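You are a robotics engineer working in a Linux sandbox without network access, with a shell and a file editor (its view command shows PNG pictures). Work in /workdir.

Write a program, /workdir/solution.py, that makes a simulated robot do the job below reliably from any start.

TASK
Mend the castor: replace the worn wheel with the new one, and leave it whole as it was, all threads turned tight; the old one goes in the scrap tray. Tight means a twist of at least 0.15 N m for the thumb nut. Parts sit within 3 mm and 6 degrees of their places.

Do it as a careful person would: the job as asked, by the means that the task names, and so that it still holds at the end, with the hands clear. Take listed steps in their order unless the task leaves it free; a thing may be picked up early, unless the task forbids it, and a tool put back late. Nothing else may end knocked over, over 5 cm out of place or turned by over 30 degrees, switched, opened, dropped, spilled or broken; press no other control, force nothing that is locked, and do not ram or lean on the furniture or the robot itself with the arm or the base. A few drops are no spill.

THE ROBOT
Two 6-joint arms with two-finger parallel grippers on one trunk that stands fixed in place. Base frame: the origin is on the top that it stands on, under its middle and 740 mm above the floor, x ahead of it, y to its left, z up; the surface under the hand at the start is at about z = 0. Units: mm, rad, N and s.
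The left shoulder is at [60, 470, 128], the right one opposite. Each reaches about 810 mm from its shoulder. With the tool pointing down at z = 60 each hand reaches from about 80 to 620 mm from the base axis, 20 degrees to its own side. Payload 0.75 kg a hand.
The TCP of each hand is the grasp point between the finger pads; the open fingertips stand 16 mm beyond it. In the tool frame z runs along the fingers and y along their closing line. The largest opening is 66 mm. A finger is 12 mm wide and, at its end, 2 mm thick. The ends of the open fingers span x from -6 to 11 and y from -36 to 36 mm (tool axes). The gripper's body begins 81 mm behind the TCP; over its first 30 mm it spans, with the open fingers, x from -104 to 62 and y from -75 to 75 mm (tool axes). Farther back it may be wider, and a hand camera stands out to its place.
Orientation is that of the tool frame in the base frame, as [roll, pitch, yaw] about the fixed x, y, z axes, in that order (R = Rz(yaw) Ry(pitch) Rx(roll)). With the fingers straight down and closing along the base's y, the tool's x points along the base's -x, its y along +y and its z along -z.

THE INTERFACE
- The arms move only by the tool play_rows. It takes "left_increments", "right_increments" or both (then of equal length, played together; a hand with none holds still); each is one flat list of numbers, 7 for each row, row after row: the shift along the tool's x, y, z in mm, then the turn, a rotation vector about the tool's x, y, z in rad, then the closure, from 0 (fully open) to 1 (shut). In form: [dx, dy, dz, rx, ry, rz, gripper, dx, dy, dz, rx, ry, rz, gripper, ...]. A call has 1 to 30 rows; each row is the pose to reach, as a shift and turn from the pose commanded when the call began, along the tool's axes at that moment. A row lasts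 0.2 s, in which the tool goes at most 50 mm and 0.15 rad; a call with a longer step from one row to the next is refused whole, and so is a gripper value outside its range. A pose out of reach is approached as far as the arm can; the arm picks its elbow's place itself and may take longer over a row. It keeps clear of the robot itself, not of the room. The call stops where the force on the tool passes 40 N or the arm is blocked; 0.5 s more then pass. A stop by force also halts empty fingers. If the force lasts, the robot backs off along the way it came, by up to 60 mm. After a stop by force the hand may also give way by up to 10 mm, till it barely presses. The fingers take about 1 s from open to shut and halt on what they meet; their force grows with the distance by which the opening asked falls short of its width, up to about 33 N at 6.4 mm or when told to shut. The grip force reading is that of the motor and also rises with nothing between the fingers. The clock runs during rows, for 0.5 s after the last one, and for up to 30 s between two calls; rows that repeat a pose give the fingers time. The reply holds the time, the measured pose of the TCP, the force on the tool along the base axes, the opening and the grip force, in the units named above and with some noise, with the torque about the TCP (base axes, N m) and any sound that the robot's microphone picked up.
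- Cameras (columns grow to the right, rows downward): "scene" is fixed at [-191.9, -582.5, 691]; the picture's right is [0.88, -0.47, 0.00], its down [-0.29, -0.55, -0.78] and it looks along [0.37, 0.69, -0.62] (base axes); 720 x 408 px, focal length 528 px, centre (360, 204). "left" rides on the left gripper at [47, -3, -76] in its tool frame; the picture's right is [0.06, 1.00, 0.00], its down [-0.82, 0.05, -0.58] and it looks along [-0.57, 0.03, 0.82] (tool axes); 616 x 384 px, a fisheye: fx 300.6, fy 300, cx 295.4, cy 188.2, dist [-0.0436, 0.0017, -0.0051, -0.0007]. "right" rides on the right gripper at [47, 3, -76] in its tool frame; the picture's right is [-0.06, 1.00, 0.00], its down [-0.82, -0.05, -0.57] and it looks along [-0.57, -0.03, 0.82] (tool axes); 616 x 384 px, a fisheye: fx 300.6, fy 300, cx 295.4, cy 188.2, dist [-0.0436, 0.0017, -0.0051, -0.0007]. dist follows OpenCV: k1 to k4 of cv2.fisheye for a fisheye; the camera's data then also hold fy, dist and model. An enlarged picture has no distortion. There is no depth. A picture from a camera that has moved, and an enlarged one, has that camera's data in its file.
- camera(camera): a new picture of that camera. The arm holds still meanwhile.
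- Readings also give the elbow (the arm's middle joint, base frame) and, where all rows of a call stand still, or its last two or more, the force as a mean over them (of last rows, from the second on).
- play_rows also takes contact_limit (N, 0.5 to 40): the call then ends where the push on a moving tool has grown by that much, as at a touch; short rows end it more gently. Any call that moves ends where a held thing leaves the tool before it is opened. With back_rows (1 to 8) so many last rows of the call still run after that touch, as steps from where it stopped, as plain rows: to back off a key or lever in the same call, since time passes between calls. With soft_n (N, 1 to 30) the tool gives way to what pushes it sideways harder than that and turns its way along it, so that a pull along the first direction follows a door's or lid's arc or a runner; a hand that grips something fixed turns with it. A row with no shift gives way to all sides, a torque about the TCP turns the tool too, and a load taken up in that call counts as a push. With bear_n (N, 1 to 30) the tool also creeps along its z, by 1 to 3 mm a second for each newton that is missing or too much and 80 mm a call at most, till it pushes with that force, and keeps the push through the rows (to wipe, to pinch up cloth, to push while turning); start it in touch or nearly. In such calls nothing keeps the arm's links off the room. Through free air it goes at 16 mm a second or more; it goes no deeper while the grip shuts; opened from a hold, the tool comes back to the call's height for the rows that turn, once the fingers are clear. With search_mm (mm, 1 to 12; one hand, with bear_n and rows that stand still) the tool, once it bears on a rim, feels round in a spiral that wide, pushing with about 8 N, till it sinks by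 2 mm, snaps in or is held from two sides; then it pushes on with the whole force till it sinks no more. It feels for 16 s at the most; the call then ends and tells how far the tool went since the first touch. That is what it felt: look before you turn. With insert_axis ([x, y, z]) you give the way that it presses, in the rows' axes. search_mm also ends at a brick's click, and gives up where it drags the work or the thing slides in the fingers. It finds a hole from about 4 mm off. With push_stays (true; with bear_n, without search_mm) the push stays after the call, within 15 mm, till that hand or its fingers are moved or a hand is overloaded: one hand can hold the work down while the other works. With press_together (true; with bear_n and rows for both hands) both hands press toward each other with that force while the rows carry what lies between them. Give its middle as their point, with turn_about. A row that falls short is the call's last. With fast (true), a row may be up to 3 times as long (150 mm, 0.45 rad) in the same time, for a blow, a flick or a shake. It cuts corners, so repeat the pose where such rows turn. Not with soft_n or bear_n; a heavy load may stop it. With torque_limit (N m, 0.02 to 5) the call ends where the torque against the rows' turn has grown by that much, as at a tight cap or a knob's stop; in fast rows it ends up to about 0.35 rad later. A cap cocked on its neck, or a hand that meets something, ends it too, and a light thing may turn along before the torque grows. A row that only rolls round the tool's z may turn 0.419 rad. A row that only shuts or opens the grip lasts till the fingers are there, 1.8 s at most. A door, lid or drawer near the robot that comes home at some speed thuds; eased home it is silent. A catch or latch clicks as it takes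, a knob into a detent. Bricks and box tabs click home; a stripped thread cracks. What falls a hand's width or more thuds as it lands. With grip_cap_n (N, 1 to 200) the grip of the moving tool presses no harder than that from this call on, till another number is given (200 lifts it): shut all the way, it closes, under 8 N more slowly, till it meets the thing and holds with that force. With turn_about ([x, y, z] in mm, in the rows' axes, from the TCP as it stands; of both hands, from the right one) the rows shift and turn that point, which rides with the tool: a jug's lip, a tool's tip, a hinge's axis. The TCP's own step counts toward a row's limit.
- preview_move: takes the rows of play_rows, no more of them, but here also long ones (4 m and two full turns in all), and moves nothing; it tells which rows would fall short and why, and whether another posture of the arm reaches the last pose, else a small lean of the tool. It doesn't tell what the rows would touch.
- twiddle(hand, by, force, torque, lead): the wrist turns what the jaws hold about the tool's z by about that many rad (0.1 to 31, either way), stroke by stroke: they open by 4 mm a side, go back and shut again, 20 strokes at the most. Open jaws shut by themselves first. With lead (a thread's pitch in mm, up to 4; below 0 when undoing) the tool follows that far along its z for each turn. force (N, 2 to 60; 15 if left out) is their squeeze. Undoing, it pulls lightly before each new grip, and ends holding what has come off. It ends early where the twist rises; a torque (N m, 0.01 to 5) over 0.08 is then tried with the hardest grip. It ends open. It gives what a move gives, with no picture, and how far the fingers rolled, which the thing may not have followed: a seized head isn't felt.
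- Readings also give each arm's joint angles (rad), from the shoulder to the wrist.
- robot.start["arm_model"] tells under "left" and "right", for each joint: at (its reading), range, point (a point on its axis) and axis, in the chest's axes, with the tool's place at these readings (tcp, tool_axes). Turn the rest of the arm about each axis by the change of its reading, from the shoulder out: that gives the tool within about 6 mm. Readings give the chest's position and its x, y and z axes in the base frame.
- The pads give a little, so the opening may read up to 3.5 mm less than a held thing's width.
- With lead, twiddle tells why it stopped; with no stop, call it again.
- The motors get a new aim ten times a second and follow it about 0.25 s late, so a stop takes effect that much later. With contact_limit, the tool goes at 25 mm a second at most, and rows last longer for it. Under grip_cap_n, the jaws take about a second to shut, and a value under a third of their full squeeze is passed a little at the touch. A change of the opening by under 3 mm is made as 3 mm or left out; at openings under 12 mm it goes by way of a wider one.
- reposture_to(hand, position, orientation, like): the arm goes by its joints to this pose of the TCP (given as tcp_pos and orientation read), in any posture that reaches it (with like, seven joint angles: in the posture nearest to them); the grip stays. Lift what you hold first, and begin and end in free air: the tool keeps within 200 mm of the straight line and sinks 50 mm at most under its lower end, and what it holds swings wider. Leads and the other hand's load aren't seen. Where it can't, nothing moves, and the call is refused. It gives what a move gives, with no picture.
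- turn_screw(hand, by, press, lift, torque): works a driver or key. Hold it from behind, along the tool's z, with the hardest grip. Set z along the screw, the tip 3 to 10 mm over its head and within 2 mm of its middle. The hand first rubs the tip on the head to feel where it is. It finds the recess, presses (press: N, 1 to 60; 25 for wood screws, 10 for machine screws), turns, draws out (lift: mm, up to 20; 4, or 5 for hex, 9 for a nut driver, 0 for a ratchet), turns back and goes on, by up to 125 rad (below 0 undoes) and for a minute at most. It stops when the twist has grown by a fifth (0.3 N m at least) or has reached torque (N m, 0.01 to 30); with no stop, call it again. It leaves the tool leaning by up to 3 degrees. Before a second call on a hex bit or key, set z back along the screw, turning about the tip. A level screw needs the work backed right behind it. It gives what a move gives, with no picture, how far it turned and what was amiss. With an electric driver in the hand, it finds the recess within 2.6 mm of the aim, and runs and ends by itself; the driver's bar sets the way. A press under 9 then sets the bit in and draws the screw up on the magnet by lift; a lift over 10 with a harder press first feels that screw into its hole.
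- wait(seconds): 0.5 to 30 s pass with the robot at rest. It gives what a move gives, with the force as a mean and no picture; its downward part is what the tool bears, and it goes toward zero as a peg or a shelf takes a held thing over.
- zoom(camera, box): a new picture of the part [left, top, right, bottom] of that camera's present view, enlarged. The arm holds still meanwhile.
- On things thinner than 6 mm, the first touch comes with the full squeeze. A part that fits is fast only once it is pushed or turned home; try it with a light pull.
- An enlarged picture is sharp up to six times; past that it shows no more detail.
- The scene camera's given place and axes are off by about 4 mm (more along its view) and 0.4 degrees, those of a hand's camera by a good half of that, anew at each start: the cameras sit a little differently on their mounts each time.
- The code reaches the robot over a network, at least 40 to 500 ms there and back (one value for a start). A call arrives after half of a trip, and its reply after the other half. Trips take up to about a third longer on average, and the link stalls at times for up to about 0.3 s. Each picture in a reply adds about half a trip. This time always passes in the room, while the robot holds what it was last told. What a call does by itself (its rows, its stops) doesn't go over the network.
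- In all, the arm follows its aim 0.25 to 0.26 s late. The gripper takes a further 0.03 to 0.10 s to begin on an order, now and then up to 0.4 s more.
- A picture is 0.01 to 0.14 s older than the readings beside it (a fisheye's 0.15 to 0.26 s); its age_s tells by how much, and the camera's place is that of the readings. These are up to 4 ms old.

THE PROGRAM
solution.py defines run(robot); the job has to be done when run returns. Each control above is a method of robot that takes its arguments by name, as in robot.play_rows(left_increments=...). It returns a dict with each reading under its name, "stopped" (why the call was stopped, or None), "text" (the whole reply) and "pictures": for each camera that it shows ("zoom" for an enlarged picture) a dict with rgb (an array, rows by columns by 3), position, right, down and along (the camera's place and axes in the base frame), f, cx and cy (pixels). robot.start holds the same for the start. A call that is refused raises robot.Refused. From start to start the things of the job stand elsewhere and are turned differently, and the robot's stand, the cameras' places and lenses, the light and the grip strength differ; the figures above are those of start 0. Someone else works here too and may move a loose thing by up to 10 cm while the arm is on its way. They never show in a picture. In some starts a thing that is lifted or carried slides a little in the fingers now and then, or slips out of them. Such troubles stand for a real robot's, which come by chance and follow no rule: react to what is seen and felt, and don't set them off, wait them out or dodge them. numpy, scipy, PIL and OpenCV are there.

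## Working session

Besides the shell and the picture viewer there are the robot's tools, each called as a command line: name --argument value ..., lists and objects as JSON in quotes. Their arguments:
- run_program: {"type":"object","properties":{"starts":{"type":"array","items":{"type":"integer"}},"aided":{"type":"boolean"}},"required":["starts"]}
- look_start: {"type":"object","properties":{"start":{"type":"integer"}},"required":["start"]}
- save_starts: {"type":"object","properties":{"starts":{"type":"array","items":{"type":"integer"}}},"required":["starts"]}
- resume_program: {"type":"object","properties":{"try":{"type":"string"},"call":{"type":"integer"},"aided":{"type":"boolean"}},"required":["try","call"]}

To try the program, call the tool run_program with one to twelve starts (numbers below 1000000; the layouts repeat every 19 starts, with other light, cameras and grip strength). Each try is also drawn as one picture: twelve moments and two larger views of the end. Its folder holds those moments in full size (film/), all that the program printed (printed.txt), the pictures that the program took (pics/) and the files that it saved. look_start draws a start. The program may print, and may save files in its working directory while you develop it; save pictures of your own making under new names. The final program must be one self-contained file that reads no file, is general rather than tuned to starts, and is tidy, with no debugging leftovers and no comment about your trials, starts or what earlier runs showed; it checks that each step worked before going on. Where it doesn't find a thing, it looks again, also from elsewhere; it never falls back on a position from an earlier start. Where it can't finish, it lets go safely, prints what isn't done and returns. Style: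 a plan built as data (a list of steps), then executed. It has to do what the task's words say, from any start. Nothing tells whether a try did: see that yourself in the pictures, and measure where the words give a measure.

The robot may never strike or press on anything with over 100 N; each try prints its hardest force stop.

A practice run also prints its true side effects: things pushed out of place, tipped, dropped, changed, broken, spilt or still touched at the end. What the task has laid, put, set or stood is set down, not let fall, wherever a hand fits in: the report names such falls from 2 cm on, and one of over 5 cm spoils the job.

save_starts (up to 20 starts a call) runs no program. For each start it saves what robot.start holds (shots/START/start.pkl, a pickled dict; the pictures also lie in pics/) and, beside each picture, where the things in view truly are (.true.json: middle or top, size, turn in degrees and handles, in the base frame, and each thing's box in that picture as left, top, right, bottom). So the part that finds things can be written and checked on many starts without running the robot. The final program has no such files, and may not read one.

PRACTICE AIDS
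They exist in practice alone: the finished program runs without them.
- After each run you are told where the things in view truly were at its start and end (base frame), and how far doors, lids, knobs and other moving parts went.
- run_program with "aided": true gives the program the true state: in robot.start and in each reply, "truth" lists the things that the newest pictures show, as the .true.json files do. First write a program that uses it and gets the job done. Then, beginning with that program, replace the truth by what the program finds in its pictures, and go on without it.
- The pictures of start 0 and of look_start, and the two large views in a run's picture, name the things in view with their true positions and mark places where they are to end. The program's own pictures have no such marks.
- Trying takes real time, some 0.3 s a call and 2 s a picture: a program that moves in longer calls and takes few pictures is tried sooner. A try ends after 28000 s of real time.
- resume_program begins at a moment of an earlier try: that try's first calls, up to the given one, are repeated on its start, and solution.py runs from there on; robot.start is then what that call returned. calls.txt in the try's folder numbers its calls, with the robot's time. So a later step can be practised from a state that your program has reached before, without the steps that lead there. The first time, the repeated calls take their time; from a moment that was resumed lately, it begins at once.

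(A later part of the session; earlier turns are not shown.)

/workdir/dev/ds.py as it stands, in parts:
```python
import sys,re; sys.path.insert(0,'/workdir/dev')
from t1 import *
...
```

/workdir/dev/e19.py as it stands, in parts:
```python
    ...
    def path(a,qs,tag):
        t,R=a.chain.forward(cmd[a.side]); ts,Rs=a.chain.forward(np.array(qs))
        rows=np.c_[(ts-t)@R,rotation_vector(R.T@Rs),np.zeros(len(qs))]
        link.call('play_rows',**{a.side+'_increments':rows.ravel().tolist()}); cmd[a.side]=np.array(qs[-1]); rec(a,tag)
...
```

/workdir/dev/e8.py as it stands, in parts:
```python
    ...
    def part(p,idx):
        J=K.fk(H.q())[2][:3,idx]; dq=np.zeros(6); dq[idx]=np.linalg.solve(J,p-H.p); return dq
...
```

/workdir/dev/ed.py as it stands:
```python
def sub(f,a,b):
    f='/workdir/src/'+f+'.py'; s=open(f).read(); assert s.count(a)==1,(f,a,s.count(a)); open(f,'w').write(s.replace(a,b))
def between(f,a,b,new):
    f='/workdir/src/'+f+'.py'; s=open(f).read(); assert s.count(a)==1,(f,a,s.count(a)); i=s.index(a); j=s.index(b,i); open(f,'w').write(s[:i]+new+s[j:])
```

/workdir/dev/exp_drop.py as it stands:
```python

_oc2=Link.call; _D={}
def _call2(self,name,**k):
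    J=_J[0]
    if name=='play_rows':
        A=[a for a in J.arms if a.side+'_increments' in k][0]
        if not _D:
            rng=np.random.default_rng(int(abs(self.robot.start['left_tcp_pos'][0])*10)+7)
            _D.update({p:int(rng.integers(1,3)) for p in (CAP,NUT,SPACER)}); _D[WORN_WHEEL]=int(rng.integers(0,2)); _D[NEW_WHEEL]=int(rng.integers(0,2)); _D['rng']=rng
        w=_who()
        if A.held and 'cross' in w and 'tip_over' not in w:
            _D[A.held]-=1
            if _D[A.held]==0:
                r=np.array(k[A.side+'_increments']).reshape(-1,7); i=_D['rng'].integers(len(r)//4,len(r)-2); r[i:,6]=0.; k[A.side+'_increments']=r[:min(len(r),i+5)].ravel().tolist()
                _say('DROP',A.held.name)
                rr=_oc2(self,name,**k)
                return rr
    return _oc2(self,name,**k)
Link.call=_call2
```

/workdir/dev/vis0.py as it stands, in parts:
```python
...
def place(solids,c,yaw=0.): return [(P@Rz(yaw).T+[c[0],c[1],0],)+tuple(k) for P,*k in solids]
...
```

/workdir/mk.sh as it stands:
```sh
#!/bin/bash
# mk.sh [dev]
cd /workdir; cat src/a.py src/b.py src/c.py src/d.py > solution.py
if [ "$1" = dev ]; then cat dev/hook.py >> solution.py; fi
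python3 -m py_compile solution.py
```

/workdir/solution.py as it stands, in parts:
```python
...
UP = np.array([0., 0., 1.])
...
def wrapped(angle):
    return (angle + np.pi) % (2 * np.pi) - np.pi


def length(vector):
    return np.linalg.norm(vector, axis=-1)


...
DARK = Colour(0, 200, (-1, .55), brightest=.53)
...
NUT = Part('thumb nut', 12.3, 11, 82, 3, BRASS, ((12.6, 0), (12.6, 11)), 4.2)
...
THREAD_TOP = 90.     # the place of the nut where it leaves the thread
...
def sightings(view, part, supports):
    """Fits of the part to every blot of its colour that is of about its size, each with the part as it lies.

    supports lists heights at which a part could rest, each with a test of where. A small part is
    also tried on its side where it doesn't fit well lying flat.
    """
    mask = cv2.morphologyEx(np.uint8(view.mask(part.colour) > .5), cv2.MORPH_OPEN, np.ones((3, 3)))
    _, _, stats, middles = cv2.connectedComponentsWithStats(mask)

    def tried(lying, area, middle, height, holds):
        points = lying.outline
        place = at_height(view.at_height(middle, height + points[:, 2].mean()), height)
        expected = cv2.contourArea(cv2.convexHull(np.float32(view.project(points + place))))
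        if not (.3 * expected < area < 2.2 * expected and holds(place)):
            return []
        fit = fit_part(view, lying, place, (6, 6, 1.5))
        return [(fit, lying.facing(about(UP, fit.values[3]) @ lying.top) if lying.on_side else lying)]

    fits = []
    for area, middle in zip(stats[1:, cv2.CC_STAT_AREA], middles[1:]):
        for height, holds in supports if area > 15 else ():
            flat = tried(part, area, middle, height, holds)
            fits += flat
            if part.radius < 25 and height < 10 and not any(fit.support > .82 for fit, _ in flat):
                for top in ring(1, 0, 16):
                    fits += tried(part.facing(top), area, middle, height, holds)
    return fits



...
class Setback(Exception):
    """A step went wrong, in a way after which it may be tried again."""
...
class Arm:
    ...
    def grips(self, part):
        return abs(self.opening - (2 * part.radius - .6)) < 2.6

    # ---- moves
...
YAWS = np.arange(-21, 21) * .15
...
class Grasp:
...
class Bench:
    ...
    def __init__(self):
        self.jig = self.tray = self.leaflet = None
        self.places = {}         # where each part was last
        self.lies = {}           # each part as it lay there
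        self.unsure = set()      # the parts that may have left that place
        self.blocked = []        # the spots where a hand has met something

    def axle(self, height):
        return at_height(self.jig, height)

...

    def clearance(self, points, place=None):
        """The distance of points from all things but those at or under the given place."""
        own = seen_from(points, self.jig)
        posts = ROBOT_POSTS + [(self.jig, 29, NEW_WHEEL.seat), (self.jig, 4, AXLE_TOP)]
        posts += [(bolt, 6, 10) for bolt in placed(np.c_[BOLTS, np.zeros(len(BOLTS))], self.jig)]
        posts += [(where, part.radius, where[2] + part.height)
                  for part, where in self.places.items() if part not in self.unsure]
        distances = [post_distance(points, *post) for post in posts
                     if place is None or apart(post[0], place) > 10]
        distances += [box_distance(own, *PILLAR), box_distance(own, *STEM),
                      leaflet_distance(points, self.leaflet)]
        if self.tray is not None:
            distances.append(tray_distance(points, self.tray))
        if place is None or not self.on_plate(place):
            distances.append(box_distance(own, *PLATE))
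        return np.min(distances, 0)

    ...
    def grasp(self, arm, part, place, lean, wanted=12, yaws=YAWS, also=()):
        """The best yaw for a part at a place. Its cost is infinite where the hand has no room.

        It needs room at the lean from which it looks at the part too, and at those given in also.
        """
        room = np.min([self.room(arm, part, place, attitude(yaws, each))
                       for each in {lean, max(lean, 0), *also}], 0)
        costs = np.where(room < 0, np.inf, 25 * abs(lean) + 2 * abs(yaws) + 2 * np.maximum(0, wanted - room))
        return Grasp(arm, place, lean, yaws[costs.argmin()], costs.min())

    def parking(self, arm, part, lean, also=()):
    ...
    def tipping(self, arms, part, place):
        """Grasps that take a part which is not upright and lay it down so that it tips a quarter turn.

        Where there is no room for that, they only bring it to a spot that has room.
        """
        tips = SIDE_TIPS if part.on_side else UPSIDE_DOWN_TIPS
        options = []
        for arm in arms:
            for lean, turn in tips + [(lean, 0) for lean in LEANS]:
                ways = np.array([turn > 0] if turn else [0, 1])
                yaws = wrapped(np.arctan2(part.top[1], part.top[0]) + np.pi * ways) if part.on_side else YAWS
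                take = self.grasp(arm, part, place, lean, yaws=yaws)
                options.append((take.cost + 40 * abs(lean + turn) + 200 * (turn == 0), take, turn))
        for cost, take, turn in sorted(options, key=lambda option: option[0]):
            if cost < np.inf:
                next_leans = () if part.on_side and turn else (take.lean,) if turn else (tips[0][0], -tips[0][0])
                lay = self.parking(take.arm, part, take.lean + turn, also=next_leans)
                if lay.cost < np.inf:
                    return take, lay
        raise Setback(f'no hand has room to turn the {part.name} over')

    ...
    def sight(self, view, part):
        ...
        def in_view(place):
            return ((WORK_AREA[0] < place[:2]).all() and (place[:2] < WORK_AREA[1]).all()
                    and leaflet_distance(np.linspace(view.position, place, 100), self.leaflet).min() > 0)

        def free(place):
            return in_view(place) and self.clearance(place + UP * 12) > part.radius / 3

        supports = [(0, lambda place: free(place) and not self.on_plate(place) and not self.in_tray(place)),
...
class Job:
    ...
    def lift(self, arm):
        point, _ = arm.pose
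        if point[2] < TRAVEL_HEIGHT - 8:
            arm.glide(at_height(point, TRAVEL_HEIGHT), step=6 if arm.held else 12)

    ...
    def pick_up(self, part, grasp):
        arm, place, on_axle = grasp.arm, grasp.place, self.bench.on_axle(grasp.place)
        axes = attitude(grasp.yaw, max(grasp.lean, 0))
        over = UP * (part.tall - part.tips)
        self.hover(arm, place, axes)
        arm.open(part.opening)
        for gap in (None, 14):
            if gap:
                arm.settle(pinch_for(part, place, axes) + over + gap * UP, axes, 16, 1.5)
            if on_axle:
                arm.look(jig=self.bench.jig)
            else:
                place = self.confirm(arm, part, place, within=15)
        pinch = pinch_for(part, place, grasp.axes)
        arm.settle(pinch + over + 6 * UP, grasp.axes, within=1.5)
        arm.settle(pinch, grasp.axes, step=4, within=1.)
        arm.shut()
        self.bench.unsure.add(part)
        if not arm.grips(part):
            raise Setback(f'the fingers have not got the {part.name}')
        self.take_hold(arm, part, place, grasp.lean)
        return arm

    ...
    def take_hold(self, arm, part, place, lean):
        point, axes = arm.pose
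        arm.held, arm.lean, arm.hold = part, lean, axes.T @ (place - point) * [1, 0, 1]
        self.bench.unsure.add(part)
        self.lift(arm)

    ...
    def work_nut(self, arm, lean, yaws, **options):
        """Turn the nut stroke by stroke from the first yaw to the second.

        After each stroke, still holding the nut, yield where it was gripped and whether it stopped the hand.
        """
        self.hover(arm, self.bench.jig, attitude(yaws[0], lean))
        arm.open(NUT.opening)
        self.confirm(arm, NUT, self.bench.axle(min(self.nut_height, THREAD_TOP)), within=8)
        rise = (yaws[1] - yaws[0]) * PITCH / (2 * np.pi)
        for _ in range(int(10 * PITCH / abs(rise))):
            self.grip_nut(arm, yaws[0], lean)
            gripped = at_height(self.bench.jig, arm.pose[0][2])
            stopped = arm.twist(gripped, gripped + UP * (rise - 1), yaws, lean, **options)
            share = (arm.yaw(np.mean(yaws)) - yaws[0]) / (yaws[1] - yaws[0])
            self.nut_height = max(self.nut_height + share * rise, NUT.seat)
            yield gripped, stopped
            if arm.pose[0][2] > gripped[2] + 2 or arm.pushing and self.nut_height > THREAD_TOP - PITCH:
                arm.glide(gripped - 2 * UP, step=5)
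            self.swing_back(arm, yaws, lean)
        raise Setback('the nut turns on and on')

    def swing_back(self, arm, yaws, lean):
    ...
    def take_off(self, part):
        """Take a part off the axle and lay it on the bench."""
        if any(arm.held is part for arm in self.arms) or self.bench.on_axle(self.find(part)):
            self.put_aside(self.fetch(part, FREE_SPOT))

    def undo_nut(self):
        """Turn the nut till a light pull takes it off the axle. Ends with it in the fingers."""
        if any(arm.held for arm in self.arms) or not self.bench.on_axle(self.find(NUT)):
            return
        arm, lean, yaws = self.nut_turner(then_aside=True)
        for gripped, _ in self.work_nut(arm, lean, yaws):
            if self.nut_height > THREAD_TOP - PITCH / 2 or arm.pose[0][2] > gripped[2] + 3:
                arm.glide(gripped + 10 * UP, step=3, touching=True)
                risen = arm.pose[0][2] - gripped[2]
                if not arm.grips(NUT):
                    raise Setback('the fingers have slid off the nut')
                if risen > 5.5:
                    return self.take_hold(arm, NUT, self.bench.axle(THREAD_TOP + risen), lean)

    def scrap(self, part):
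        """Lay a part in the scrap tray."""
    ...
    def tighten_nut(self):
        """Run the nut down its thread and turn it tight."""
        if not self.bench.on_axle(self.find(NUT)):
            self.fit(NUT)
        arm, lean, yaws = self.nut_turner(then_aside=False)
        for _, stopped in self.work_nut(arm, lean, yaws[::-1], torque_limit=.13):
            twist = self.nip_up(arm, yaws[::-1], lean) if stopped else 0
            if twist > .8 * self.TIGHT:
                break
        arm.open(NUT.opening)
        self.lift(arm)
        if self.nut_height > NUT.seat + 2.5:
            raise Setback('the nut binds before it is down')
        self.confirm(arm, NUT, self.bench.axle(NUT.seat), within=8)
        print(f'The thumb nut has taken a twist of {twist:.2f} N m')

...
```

View /workdir/v/x.png

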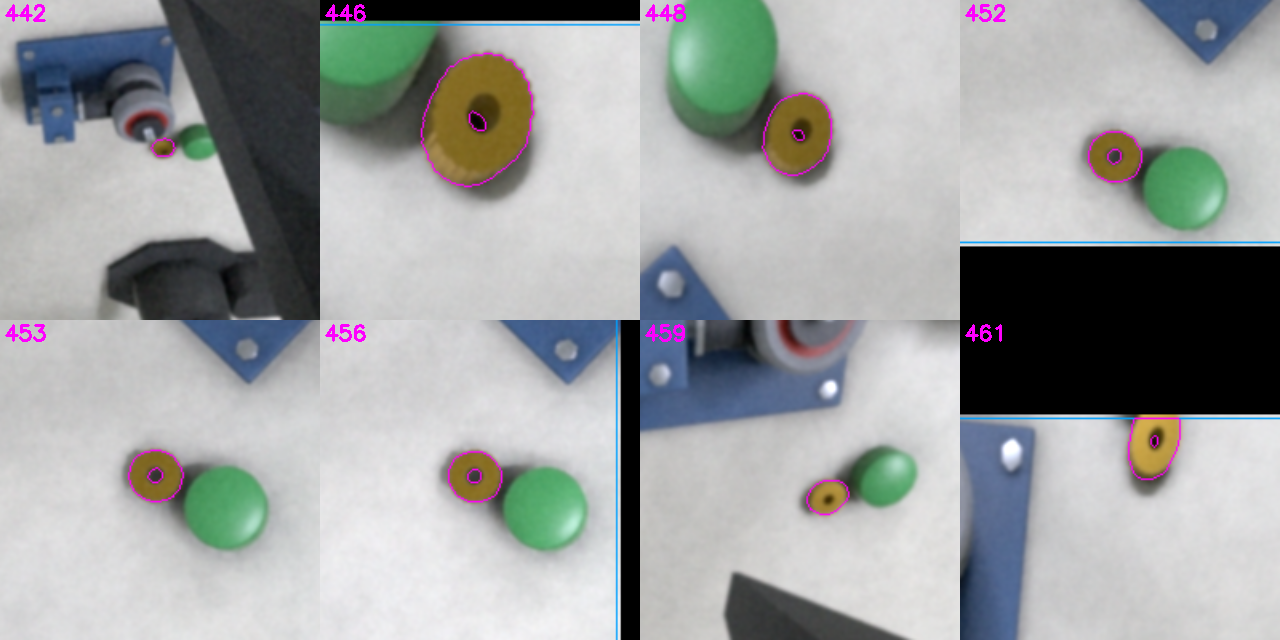

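```bash
cd /workdir; grep "fit cap" runs/037_start1/log.txt | tail -1 | cut -c1-140; cat > /tmp/e10.py <<'E'
import sys; sys.path.insert(0,'/workdir/dev')
from ed import *
sub('c','''        return abs(self.opening - (2 * part.radius - .6)) < 2.6
''','''        """Whether the opening fits the part. One on its side may be held at any angle."""
        width = 2 * part.radius
        least, most = (part.height, np.hypot(part.height, width)) if part.on_side else (width, width)
        return least - 3.2 < self.opening < most + 2
''')
sub('d','''                ways = np.array([turn > 0] if turn else [0, 1])
                yaws = wrapped(np.arctan2(part.top[1], part.top[0]) + np.pi * ways) if part.on_side else YAWS
                take = self.grasp(arm, part, place, lean, yaws=yaws)
''','''                along = wrapped(np.arctan2(part.top[1], part.top[0]) + np.pi * np.array([turn > 0]))
                take = self.grasp(arm, part, place, lean, yaws=along if part.on_side and turn else YAWS)
''')
sub('d','''    def clearance(self, points, place=None):
        """The distance of points from all things but those at or under the given place."""''','''    def clearance(self, points, place=None, parts=True):
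        """The distance of points from all things but those at or under the given place."""''')
sub('d','if part not in self.unsure]','if parts and part not in self.unsure]')
sub('d','''            return in_view(place) and self.clearance(place + UP * 12) > part.radius / 3
''','''            """Only the dark parts can be mistaken for others, or for their shadows."""
            return in_view(place) and self.clearance(place + UP * 12, parts=part.colour is DARK) > part.radius / 3
''')
E
python3 /tmp/e10.py; ./mk.sh dev && cat dev/exp_drop.py >> solution.py; sed -n 86,95p runs/037_start2/log.txt | cut -c1-150;  grep -B8 "stopped on its way" runs/037_start4/log.txt | cut -c1-150; grep -B7 "stopped on its way" runs/037_start8/log.txt | cut -c1-150; grep -B7 "stopped on its way" runs/037_start2/log.txt | cut -c1-150
```

```text
     fit cap from [-50. 125.   0.] to [-49.4 122.2   0.3] tilt 0.1 sup 0.99 [((-47), (123), 0, 0)]
66 142s l work_nut.swing_back.twist n14 [-0.3 -1.4 96.5] y-2.64 t0.2 F[ 0 -2 -1] T-0.01 w40.4 true[0 0 86 t0 y-160]
67 143s l work_nut.grip_nut.settle.glide n2 [ 0.9 -1.1 95.2] y-2.64 t0.5 F[ 3 -7  0] T0.01 w40.4 true[0 0 86 t0 y-160]
68 144s l work_nut.grip_nut.settle.trim.glide n2 [-0.8  0.6 94.8] y-2.64 t0.2 F[ 1 -3 -2] T-0.02 w40.4 true[0 0 86 t0 y-160]
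69 145s l work_nut.grip_nut.settle.trim.glide n2 [ 0.4  0.8 94.9] y-2.64 t0.2 F[ 2 -4 -1] T0.01 w40.4 true[0 0 86 t0 y-160]
70 147s l work_nut.grip_nut.shut n1 [ 0.6  0.6 94.9] y-2.64 t0.3 F[ 2 -5  0] T0.02 w24.4 true[0 0 86 t0 y-160]
71 150s l work_nut.twist n13 [-0.3 -0.5 95.7] y1.75 t0.5 F[ 1 -4  0] T-0.04 w24.4 true[0 0 87 t0 y93]
72 151s l work_nut.swing_back.open n1 [-0.9 -1.  95.6] y1.76 t0.5 F[ 1 -4  0] T-0.02 w40.2 true[0 0 87 t0 y93]
73 155s l work_nut.swing_back.twist n14 [ 0.7  0.5 96.2] y-2.63 t0.6 F[ 1 -3  0] T-0.01 w40.2 true[0 0 87 t0 y93]
74 157s l work_nut.grip_nut.shut n1 [ 0.6  0.6 96.3] y-2.63 t0.6 F[0 0 0] T-0.00 w24.4 true[0 0 87 t0 y93]
75 160s l work_nut.twist n13 [ 0.  -1.3 97. ] y1.75 t0.7 F[ 1 -3  3] T-0.04 w24.0 true[0 0 88 t0 y-13]
95 184s l put_aside.hover.cross n11 [  6.   79.2 139.4] y0.57 t0.9 F[ 4 -8  0] T0.01 w65.8 load[  5.   78.4 131.6] true[43 119 0 t180 y-56]
!!!!! the thumb nut is no longer in the fingers
96 185s l open n1 [  5.9  79.5 139.2] y0.57 t0.8 F[ 4 -8  2] T-0.03 w65.8
97 zoom find.near_and_far.look.picture
     fit thumb nut from [ 42.2 119.5   0. ] to [ 42.  119.3   0. ] tilt 0.1 sup 0.93 [((43), (119), 0, 180)]
     sight thumb nut [ 42.  119.3   0. ] top [0. 0. 1.]
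===== take off the spacer real 126 s
98 189s l fetch.pick_up.hover.cross n13 [ 68.  -20.7 134.7] y0.61 t1.0 F[-4  8 -2] T-0.03 w65.8 |left hand out of reach, approached as far as the arm 
!!!!! the left hand was stopped on its way
92 173s r put_aside.hover.cross n9 [-46.1  27.5 135.2] y1.55 t0.3 F[4 7 0] T-0.00 w65.9 load[-46.1  27.9 126.6] true[-241 173 0 t180 y-58]
!!!!! the thumb nut is no longer in the fingers
93 174s r open n1 [-46.2  27.4 135.4] y1.55 t0.3 F[4 6 1] T0.03 w65.9
94 zoom find.near_and_far.look.picture
95 camera find.near_and_far.lookouts.scene
96 178s r find.near_and_far.lookouts.rest.cross n12 [113.1  21.8 195.5] y1.95 t0.5 F[-6 -7 -3] T0.00 w65.9
97 179s r find.near_and_far.lookouts.rest.cross n11 [172.4 -31.1 235.8] y1.55 t0.7 F[-4 -4 -1] T-0.03 w65.9 |right hand out of reach, approached as fa
!!!!! the right hand was stopped on its way
DROP thumb nut
90 197s l put_aside.hover.cross n9 [ 35.6  27.9 137.4] y0.82 t1.2 F[ 4 -6  1] T0.02 w66.0 load[ 36.5  28.8 129. ] true[139 14 -5 t90 y-16]
!!!!! the thumb nut is no longer in the fingers
91 198s l open n1 [ 35.5  28.1 137.3] y0.82 t1.1 F[ 4 -7  0] T-0.00 w66.0
92 zoom find.near_and_far.look.picture
93 camera find.near_and_far.lookouts.scene
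94 204s l find.near_and_far.lookouts.rest.cross n21 [-121.7  137.5  268.7] y0.93 t1.5 F[ 0 -2 -3] T-0.02 w66.0 |left hand out of reach, approached as 
!!!!! the left hand was stopped on its way
```

```bash
cd /workdir; sed -i "s/                return rr/                rr=dict(rr); rr['stopped']='dropped'; self.readings=rr; return rr/" dev/exp_drop.py; ./mk.sh dev && cat dev/exp_drop.py >> solution.py
```

```text
(no output)
```

run_program --starts '[0,1,2,8,13,6,9,18]' --aided true

```text
start 0: the program ran to its end; ended at 761 s after 410 calls; force stops 0; side effects: none; picture: runs/038_start0/film.png
truly, at the start (base frame, mm): new wheel middle [163.0, 166.0, 11.0], turned 142.0 degrees; hub cap middle [190.0, 30.0, 87.0], turned -90.0 degrees; worn wheel middle [190.0, 30.0, 63.0], turned -90.0 degrees; scrap tray top [190.0, -210.0, 4.0], turned -90.0 degrees; leaflet middle [426.0, 137.0, 133.0], turned -84.0 degrees; scrap tray middle [190.0, -210.0, 20.0], turned -90.0 degrees
truly, at the end (base frame, mm): new wheel middle [190.0, 30.0, 63.0], turned -20.0 degrees; spacer middle [190.0, 30.0, 78.0], turned 170.0 degrees; thumb nut middle [190.0, 30.0, 88.0], turned -67.0 degrees; hub cap middle [168.0, 306.0, 13.0], turned 133.0 degrees; worn wheel middle [184.0, -210.0, 15.0], turned -19.0 degrees; scrap tray top [190.0, -216.0, 4.0], turned -91.0 degrees; scrap tray middle [190.0, -216.0, 20.0], turned -91.0 degrees; leaflet middle [426.0, 137.0, 133.0], turned -84.0 degrees
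Setback (take off the spacer): the spacer is no longer in the fingers
Setback (put the worn wheel in the scrap tray): the worn wheel is no longer in the fingers
Setback (fit the new wheel): the new wheel is no longer in the fingers
Setback (put the thumb nut on the axle): the thumb nut is no longer in the fingers
The thumb nut has taken a twist of 0.31 N m
Setback (put the cap on): the cap is no longer in the fingers
Setback (put the cap on): the cap does not lie as it was expected to
Setback (put the cap on): the left hand was stopped on its way
Setback (put the cap on): the left hand was stopped on its way
Setback (put the cap on): the left hand was stopped on its way
Setback (put the cap on): the left hand was stopped on its way
Setback (put the cap on): the left hand was stopped on its way
Setback (put the cap on): the left hand was stopped on its way
Not done: put the cap on; press the cap home; take the hands clear
calls 410 robot time 760.5 real 457

start 1: the program ran to its end; ended at 1148 s after 509 calls; force stops 0; side effects: none; picture: runs/038_start1/film.png
truly, at the start (base frame, mm): new wheel middle [191.0, 199.0, 11.0], turned 28.0 degrees; hub cap middle [140.0, 30.0, 87.0], turned -90.0 degrees; worn wheel middle [140.0, 30.0, 63.0], turned -90.0 degrees; scrap tray top [140.0, -210.0, 4.0], turned -90.0 degrees; leaflet middle [404.0, -36.0, 133.0], turned -93.0 degrees; scrap tray middle [140.0, -210.0, 20.0], turned -90.0 degrees
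truly, at the end (base frame, mm): new wheel middle [140.0, 29.0, 63.0], turned 26.0 degrees; spacer middle [140.0, 30.0, 78.0], turned -107.0 degrees; thumb nut middle [140.0, 30.0, 88.0], turned 139.0 degrees; hub cap middle [53.0, 42.0, 19.0], turned -73.0 degrees; worn wheel middle [155.0, -232.0, 15.0], turned 93.0 degrees; scrap tray top [140.0, -210.0, 4.0], turned -90.0 degrees; scrap tray middle [140.0, -210.0, 20.0], turned -90.0 degrees
Setback (take off the spacer): the spacer is no longer in the fingers
Setback (put the worn wheel in the scrap tray): the worn wheel is no longer in the fingers
Setback (fit the new wheel): the new wheel is no longer in the fingers
Setback (put the thumb nut on the axle): the thumb nut is no longer in the fingers
Setback (put the thumb nut on the axle): the thumb nut misses the thread, as it does when upside down
The thumb nut has taken a twist of 0.43 N m
Setback (put the cap on): the cap is not where it was expected
Setback (put the cap on): the cap is no longer in the fingers
Setback (put the cap on): no hand has room to turn the cap over
Setback (put the cap on): no hand has room to turn the cap over
Setback (put the cap on): no hand has room to turn the cap over
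Setback (put the cap on): no hand has room to turn the cap over
Setback (put the cap on): no hand has room to turn the cap over
Setback (put the cap on): no hand has room to turn the cap over
Not done: put the cap on; press the cap home; take the hands clear
calls 509 robot time 1148.1 real 631

start 2: the program ran to its end; ended at 1073 s after 519 calls; force stops 0; side effects: none; picture: runs/038_start2/film.png
truly, at the start (base frame, mm): new wheel middle [146.0, 274.0, 11.0], turned 126.0 degrees; hub cap middle [240.0, 80.0, 87.0], turned -90.0 degrees; worn wheel middle [240.0, 80.0, 63.0], turned -90.0 degrees; scrap tray top [240.0, -160.0, 4.0], turned -90.0 degrees; leaflet middle [488.0, 124.0, 133.0], turned -90.0 degrees; scrap tray middle [240.0, -160.0, 20.0], turned -90.0 degrees
truly, at the end (base frame, mm): new wheel middle [240.0, 80.0, 63.0], turned -55.0 degrees; hub cap middle [240.0, 80.0, 87.0], turned 73.0 degrees; worn wheel middle [242.0, -160.0, 15.0], turned -91.0 degrees; scrap tray top [240.0, -163.0, 4.0], turned -91.0 degrees; scrap tray middle [240.0, -163.0, 20.0], turned -91.0 degrees; leaflet middle [488.0, 124.0, 133.0], turned -90.0 degrees
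Setback (lay the thumb nut aside): the thumb nut is no longer in the fingers
Setback (take off the spacer): the spacer is no longer in the fingers
Setback (put the worn wheel in the scrap tray): the worn wheel is no longer in the fingers
Setback (fit the new wheel): the new wheel is no longer in the fingers
Setback (put the thumb nut on the axle): the thumb nut does not lie as it was expected to
Setback (put the thumb nut on the axle): the thumb nut is not where it was expected
Setback (put the thumb nut on the axle): the thumb nut misses the thread, as it does when upside down
The thumb nut has taken a twist of 0.34 N m
Setback (put the cap on): the cap is no longer in the fingers
calls 519 robot time 1072.9 real 596

start 8: the program ran to its end; ended at 643 s after 369 calls; force stops 0; side effects: none; picture: runs/038_start8/film.png
truly, at the start (base frame, mm): new wheel middle [256.0, 67.0, 11.0], turned 143.0 degrees; hub cap middle [290.0, -120.0, 87.0], turned -90.0 degrees; worn wheel middle [290.0, -120.0, 63.0], turned -90.0 degrees; scrap tray top [290.0, -360.0, 4.0], turned -90.0 degrees; scrap tray middle [290.0, -360.0, 20.0], turned -90.0 degrees; leaflet middle [568.0, -109.0, 133.0], turned -86.0 degrees
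truly, at the end (base frame, mm): new wheel middle [291.0, -120.0, 63.0], turned -124.0 degrees; hub cap middle [290.0, -120.0, 87.0], turned -68.0 degrees; worn wheel middle [292.0, -361.0, 15.0], turned -90.0 degrees; scrap tray top [290.0, -360.0, 4.0], turned -90.0 degrees; scrap tray middle [290.0, -360.0, 20.0], turned -90.0 degrees
Setback (lay the thumb nut aside): the thumb nut is no longer in the fingers
Setback (take off the spacer): the spacer is no longer in the fingers
The thumb nut has taken a twist of 0.49 N m
Setback (put the cap on): the cap is no longer in the fingers
Setback (put the cap on): the cap does not lie as it was expected to
calls 369 robot time 643.1 real 388

start 13: the program ran to its end; ended at 769 s after 436 calls; force stops 0; side effects: none; picture: runs/038_start13/film.png
truly, at the start (base frame, mm): new wheel middle [230.0, 228.0, 11.0], turned -11.0 degrees; hub cap middle [190.0, 80.0, 87.0], turned -90.0 degrees; worn wheel middle [190.0, 80.0, 63.0], turned -90.0 degrees; scrap tray top [190.0, -160.0, 4.0], turned -90.0 degrees; leaflet middle [435.0, 183.0, 133.0], turned -75.0 degrees; scrap tray middle [190.0, -160.0, 20.0], turned -90.0 degrees
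truly, at the end (base frame, mm): new wheel middle [190.0, 79.0, 63.0], turned -10.0 degrees; hub cap middle [190.0, 80.0, 89.0], turned 154.0 degrees; worn wheel middle [189.0, -161.0, 15.0], turned -56.0 degrees; scrap tray top [190.0, -160.0, 4.0], turned -90.0 degrees; leaflet middle [435.0, 183.0, 133.0], turned -75.0 degrees; scrap tray middle [190.0, -160.0, 20.0], turned -90.0 degrees
Setback (fit the new wheel): the new wheel is no longer in the fingers
Setback (fit the spacer): the spacer is no longer in the fingers
Setback (put the thumb nut on the axle): the thumb nut is no longer in the fingers
The thumb nut has taken a twist of 0.48 N m
Setback (put the cap on): the cap is no longer in the fingers
calls 436 robot time 769.0 real 467

start 6: the program ran to its end; ended at 839 s after 370 calls; force stops 0; side effects: castor worn was dropped, not set down; picture: runs/038_start6/film.png
truly, at the start (base frame, mm): new wheel middle [124.0, 211.0, 11.0], turned 132.0 degrees; hub cap middle [140.0, 30.0, 87.0], turned -90.0 degrees; worn wheel middle [140.0, 30.0, 63.0], turned -90.0 degrees; scrap tray top [140.0, -210.0, 4.0], turned -90.0 degrees; leaflet middle [444.0, 54.0, 133.0], turned -84.0 degrees; scrap tray middle [140.0, -210.0, 20.0], turned -90.0 degrees
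truly, at the end (base frame, mm): new wheel middle [124.0, 211.0, 11.0], turned 132.0 degrees; spacer middle [241.0, 154.0, 4.0], turned -111.0 degrees; thumb nut middle [195.0, 81.0, 14.0], turned -140.0 degrees; hub cap middle [317.0, 311.0, 13.0], turned 108.0 degrees; worn wheel middle [161.0, -46.0, 29.0], turned 1.0 degrees; scrap tray top [140.0, -210.0, 4.0], turned -90.0 degrees; scrap tray middle [140.0, -210.0, 20.0], turned -90.0 degrees
Setback (take off the cap): the cap is no longer in the fingers
Setback (lay the thumb nut aside): the thumb nut is no longer in the fingers
Setback (put the worn wheel in the scrap tray): the worn wheel is no longer in the fingers
Setback (put the worn wheel in the scrap tray): the fingers have not got the worn wheel
Setback (put the worn wheel in the scrap tray): the worn wheel is not in view
Setback (put the worn wheel in the scrap tray): the worn wheel is not in view
Setback (put the worn wheel in the scrap tray): the fingers have not got the worn wheel
Setback (put the worn wheel in the scrap tray): the fingers have not got the worn wheel
Setback (put the worn wheel in the scrap tray): the worn wheel is not in view
Setback (put the worn wheel in the scrap tray): the worn wheel is nowhere to be seen
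Not done: put the worn wheel in the scrap tray; fit the new wheel; fit the spacer; put the thumb nut on the axle; turn the thumb nut tight; put the cap on; press the cap home; take the hands clear
calls 370 robot time 838.8 real 468

start 9: the program ran to its end; ended at 1086 s after 526 calls; force stops 0; side effects: none; picture: runs/038_start9/film.png
truly, at the start (base frame, mm): new wheel middle [128.0, 192.0, 11.0], turned 171.0 degrees; hub cap middle [140.0, -20.0, 87.0], turned -90.0 degrees; worn wheel middle [140.0, -20.0, 63.0], turned -90.0 degrees; scrap tray top [140.0, -260.0, 4.0], turned -90.0 degrees; leaflet middle [388.0, -59.0, 133.0], turned -83.0 degrees; scrap tray middle [140.0, -260.0, 20.0], turned -90.0 degrees
truly, at the end (base frame, mm): new wheel middle [140.0, -20.0, 63.0], turned 173.0 degrees; hub cap middle [140.0, -20.0, 87.0], turned 5.0 degrees; worn wheel middle [141.0, -259.0, 15.0], turned -90.0 degrees; scrap tray top [140.0, -260.0, 4.0], turned -90.0 degrees; scrap tray middle [140.0, -260.0, 20.0], turned -90.0 degrees; leaflet middle [391.0, -58.0, 133.0], turned -83.0 degrees
Setback (lay the thumb nut aside): the thumb nut is no longer in the fingers
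Setback (take off the spacer): the spacer is no longer in the fingers
Setback (fit the new wheel): the new wheel is no longer in the fingers
The thumb nut has taken a twist of 0.36 N m
Setback (put the cap on): the cap is no longer in the fingers
Setback (put the cap on): the cap does not lie as it was expected to
calls 526 robot time 1086.4 real 591

start 18: the program ran to its end; ended at 892 s after 492 calls; force stops 0; side effects: none; picture: runs/038_start18/film.png
truly, at the start (base frame, mm): new wheel middle [293.0, 73.0, 11.0], turned -154.0 degrees; hub cap middle [240.0, -70.0, 87.0], turned -90.0 degrees; worn wheel middle [240.0, -70.0, 63.0], turned -90.0 degrees; scrap tray top [240.0, -310.0, 4.0], turned -90.0 degrees; scrap tray middle [240.0, -310.0, 20.0], turned -90.0 degrees; leaflet middle [516.0, -105.0, 133.0], turned -79.0 degrees
truly, at the end (base frame, mm): new wheel middle [240.0, -69.0, 63.0], turned -78.0 degrees; spacer middle [241.0, -70.0, 78.0], turned -84.0 degrees; thumb nut middle [240.0, -69.0, 88.0], turned 111.0 degrees; hub cap middle [323.0, -182.0, 13.0], turned 86.0 degrees; worn wheel middle [245.0, -310.0, 15.0], turned -90.0 degrees; scrap tray top [240.0, -310.0, 4.0], turned -90.0 degrees; scrap tray middle [240.0, -310.0, 20.0], turned -90.0 degrees
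Setback (take off the cap): the cap is no longer in the fingers
Setback (lay the thumb nut aside): the thumb nut is no longer in the fingers
Setback (fit the new wheel): the new wheel is no longer in the fingers
Setback (fit the spacer): the spacer is not in view
Setback (fit the spacer): the spacer is no longer in the fingers
Setback (turn the thumb nut tight): the fingers have not got the nut
Setback (turn the thumb nut tight): the fingers have not got the nut
Setback (turn the thumb nut tight): the fingers have not got the nut
Setback (turn the thumb nut tight): the fingers have not got the nut
Setback (turn the thumb nut tight): the fingers have not got the nut
Setback (turn the thumb nut tight): the fingers have not got the nut
Setback (turn the thumb nut tight): the nut turns on and on
Setback (turn the thumb nut tight): the nut turns on and on
Not done: turn the thumb nut tight; put the cap on; press the cap home; take the hands clear
calls 492 robot time 891.5 real 539
```

```bash
cd /workdir; grep -A28 "DROP cap" runs/038_start0/log.txt | grep -v align | cut -c1-330 | sed 's/left hand out of reach, approached as far as the arm can//' | head -50; echo; grep -A45 "===== put the thumb nut on" runs/038_start18/log.txt | grep -v "align\|zoom" | cut -c1-200 | tail -28
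```

```text
DROP cap
355 664s l hover.cross n10 [ 16.4  16.9 133.8] y0.03 t0.7 F[-4  8 -1] T0.03 w65.7 load[ 17.3  17.  123.9] true[-22 276 0 t180 y133] |heard: thud
!!!!! the cap is no longer in the fingers
356 665s l open n1 [ 16.5  16.6 134.3] y0.03 t0.7 F[-2  7 -2] T0.00 w65.7
357 zoom find.near_and_far.look.picture
358 camera find.near_and_far.lookouts.scene
     fit cap from [-25.1 269.7   0. ] to [-23.1 274.3   0.4] tilt -0.2 sup 1.00 [((-22), (276), 0, 180)]
     sight cap [-23.1 274.3   0.4] top [0. 0. 1.]
359 669s l fetch.pick_up.hover.cross n14 [-20.6 272.1 134.2] y0.15 t0.6 F[ 3 -4  0] T0.01 w65.7
360 670s l fetch.pick_up.open n1 [-20.9 273.1 134.5] y0.15 t0.8 F[ 1 -3  1] T-0.01 w54.6
361 zoom fetch.pick_up.confirm.look.picture
     fit cap from [-23.1 274.3   0.4] to [-19.9 275.9   0.9] tilt -0.1 sup 0.85 [((-22), (276), 0, 180)]
!!!!! the cap does not lie as it was expected to
362 676s l fetch.tip_over.pick_up.hover.cross n13 [-20.9 275.6 134.8] y0.90 t40.3 F[ 1 -2  1] T-0.01 w54.6
363 677s l fetch.tip_over.pick_up.open n1 [-21.3 275.6 134.5] y0.90 t40.4 F[2 0 2] T0.02 w54.6
364 zoom fetch.tip_over.pick_up.confirm.look.picture
     fit cap from [-19.9 275.9   0.9] to [-20.7 276.9   0.4] tilt 0.2 sup 1.00 [((-22), (276), 0, 180)]
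365 680s l fetch.tip_over.pick_up.settle.glide n9 [-20.1 276.9  46.2] y0.91 t40.0 F[2 0 3] T-0.04 w54.6
366 zoom fetch.tip_over.pick_up.confirm.look.picture
     fit cap from [-20.7 276.9   0.4] to [-20.8 277.1  -0.9] tilt -0.3 sup 1.00 [((-22), (276), 0, 180)]
367 681s l fetch.tip_over.pick_up.settle.glide n2 [-20.4 277.1  37. ] y0.89 t40.2 F[1 0 2] T-0.01 w54.6
368 682s l fetch.tip_over.pick_up.settle.glide n10 [-20.7 276.4  30.9] y0.90 t40.2 F[0 1 4] T-0.04 w54.6 |: row 4 (row 4: the arm would meet the robot's body; short by 6.0 mm and 0
!!!!! the left hand was stopped on its way
369 686s l lift.glide n12 [-24.9 276.4 132.8] y0.89 t40.7 F[ 1  0 -4] T-0.03 w54.6
370 690s l fetch.tip_over.pick_up.hover.cross n6 [-20.  277.7 136.2] y0.90 t40.1 F[-1  0 -2] T0.03 w54.6
371 691s l fetch.tip_over.pick_up.open n1 [-19.8 277.7 136.3] y0.90 t40.1 F[-1  0 -2] T0.01 w54.6
372 zoom fetch.tip_over.pick_up.confirm.look.picture
     fit cap from [-20.8 277.1  -0.9] to [-20.5 276.9  -0.3] tilt -0.0 sup 1.00 [((-22), (276), 0, 180)]
373 694s l fetch.tip_over.pick_up.settle.glide n9 [-19.2 276.4  46.4] y0.90 t39.9 F[0 0 4] T-0.04 w54.6

230 415s r fetch.pick_up.settle.glide n2 [-49.2 -18.5  24.4] y0.00 t0.1 F[0 0 3] T0.01 w40.3
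231 417s r fetch.pick_up.settle.glide n7 [-51.  -15.6  11.8] y0.01 t0.6 F[-2  2  5] T0.04 w40.3
232 418s r fetch.pick_up.settle.glide n2 [-51.6 -16.4  10.6] y0.01 t0.1 F[-5 -3  4] T0.12 w40.6
233 419s r fetch.pick_up.settle.glide n2 [-51.6 -16.5  10.5] y0.01 t0.1 F[-4  3  7] T0.19 w40.6
234 420s r fetch.pick_up.settle.glide n2 [-52.5 -18.    7.9] y0.01 t0.3 F[-4  6  5] T0.19 w40.6
235 422s r fetch.pick_up.settle.glide n5 [-52.9 -19.1   8.6] y0.01 t0.6 F[-6  3 -5] T0.22 w40.6
236 423s r fetch.pick_up.settle.glide n5 [-52.2 -17.5   9.7] y0.01 t0.1 F[-6  4 -4] T0.33 w40.6
237 424s r fetch.pick_up.settle.glide n2 [-52.8 -16.8  10.1] y0.00 t0.4 F[-7  4 -7] T0.29 w40.6
238 426s r fetch.pick_up.shut n1 [-54.6 -15.6  10.8] y0.01 t0.5 F[-9  4 -1] T0.32 w24.9
239 429s r fetch.pick_up.take_hold.lift.glide n12 [-38.8 -22.9  74.7] y-0.06 t0.0 F[-2  0 -5] T0.00 w24.9 load[-33.1 -23.2  65.8] true[-34 -23 62 t148 y18]
240 432s r fetch.pick_up.take_hold.lift.glide n12 [-33.9 -23.5 136.4] y-0.07 t0.6 F[ 0  0 -4] T-0.03 w24.9 load[-28.1 -23.8 127.6] true[-29 -24 124 t148 y17]
241 434s r hover.cross n8 [ -1.4   0.4 134. ] y0.00 t0.0 F[-3 -5 -1] T0.02 w24.9 load[  4.3   0.4 125.1] true[3 0 121 t148 y21]
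     fit thumb nut from [  4.2   0.5 125.4] to [  3.6   0.3 127.2] tilt -1.9 sup 0.80 [((3), (0), 121, 148)]
243 437s r slide_on.centre.settle.glide n8 [ -4.2   0.7 114.3] y-0.00 t0.1 F[0 1 3] T0.03 w24.9 load[  1.1   0.4 107.3] true[0 1 101 t148 y21]
     fit thumb nut from [  0.9   0.5 107.3] to [  0.6   0.7 107.4] tilt -1.1 sup 0.81 [((0), (1), 101, 148)]
245 439s r slide_on.centre.settle.glide n5 [ -4.8  -0.3 105.6] y-0.00 t0.1 F[0 0 2] T0.02 w24.9 load[ 0.2 -0.3 98.6] true[0 0 93 t148 y21]
246 441s r slide_on.lower.glide n7 [ -6.5   1.3 100.5] y0.00 t0.2 F[ 0  0 10] T-0.00 w24.9 load[-1.4  1.3 93.6] true[-2 1 88 t148 y21]
247 444s r slide_on.lower.feel_in n5 [-7.6  0.5 94.8] y0.00 t0.1 F[ 0 -1  1] T-0.04 w24.9 load[-2.6  0.5 87.8] true[-3 0 82 t148 y21] STOP 5 (right hand): it sank and bears again, or is held from two 
     fit thumb nut from [-2.6  0.5 87.8] to [-2.8  0.3 88.2] tilt -1.6 sup 0.81 [((-3), (0), 82, 148)]
249 446s r meets_thread.glide n6 [-7.4  0.4 94.1] y0.00 t0.1 F[ -5 -10  16] T-0.07 w24.9 load[-2.3  0.1 87.5] true[-3 0 81 t148 y21]
     fit thumb nut from [-2.3  0.1 87.6] to [-2.8  0.1 87.7] tilt -2.7 sup 0.82 [((-3), (0), 81, 148)]
251 447s r let_go.open n2 [-7.3  0.3 94.2] y0.00 t0.2 F[-2 -3 10] T-0.00 w24.9
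252 448s r let_go.open n1 [-7.   0.6 92.5] y0.00 t0.2 F[0 0 2] T-0.00 w40.9
253 451s r let_go.lift.glide n7 [ -7.    0.3 132.5] y0.00 t0.1 F[-1  0 -3] T-0.01 w40.9
     fit thumb nut from [ 0.  0. 90.] to [-2.7  0.2 88.7] tilt -0.3 sup 0.84 [((-2), (0), 84, 155)]
===== turn the thumb nut tight real 287 s
255 454s r work_nut.hover.cross n12 [ -3.6  -0.7 139.2] y1.34 t0.3 F[ 1  1 -1] T-0.01 w40.9 true[-2 0 84 t155 y20]
256 457s r work_nut.hover.cross n12 [  0.2  -0.8 135.4] y2.56 t0.2 F[-2 -3 -1] T0.01 w40.9 true[-2 0 84 t155 y20]
```

```bash
cd /workdir; cat > /tmp/e11.py <<'E'
import sys; sys.path.insert(0,'/workdir/dev')
from ed import *
sub('b','''A small part is
    also tried on its side where it doesn't fit well lying flat.''','''A part that has
    its colour all round is also tried on its side where it doesn't fit well lying flat.''')
sub('b','if part.radius < 25 and height < 10','if len(part.profile) > 1 and height < 10')
sub('d','''        self.blocked = []        # the spots where a hand has met something
''','''        self.blocked = []        # the spots where a hand has met something
        self.missed = []         # the grasps that have not worked
''')
sub('d','''        return Grasp(arm, place, lean, yaws[costs.argmin()], costs.min())
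''','''        for missed in self.missed:
            if missed.arm is arm and length(missed.place - place) < 10:
                costs += 15 * (abs(wrapped(yaws - missed.yaw)) < .5)
        return Grasp(arm, place, lean, yaws[costs.argmin()], costs.min())
''')
sub('d','''        over = UP * (part.tall - part.tips)
''','''        over = UP * (part.tall - part.tips)
        self.bench.missed.append(grasp)
''')
sub('d','''        self.take_hold(arm, part, place, grasp.lean)
''','''        self.bench.missed.clear()
        self.take_hold(arm, part, place, grasp.lean)
''')
sub('d','''        raise Setback('the nut turns on and on')
''','')
sub('d','''        """Turn the nut stroke by stroke from the first yaw to the second.
''','''        """Turn the nut stroke by stroke from the first yaw to the second, for ten turns at the most.
''')
sub('d','''                    return self.take_hold(arm, NUT, self.bench.axle(THREAD_TOP + risen), lean)
''','''                    return self.take_hold(arm, NUT, self.bench.axle(THREAD_TOP + risen), lean)
        raise Setback('the nut does not come off')
''')
sub('d','''            if twist > .8 * self.TIGHT:
                break
''','''            if twist > .8 * self.TIGHT:
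                break
        else:
            self.bench.unsure.add(NUT)
            self.lift(arm)
            self.take_off(NUT)
            raise Setback('the nut has not taken to the thread')
''')
E
python3 /tmp/e11.py; ./mk.sh dev && cat dev/exp_drop.py >> solution.py; sed -i 's/_D\[WORN_WHEEL\]=int(rng.integers(0,2))/_D[WORN_WHEEL]=max(1,int(rng.integers(0,2)))/' dev/exp_drop.py;  ./mk.sh dev && cat dev/exp_drop.py >> solution.py
```

```text
(no output)
```

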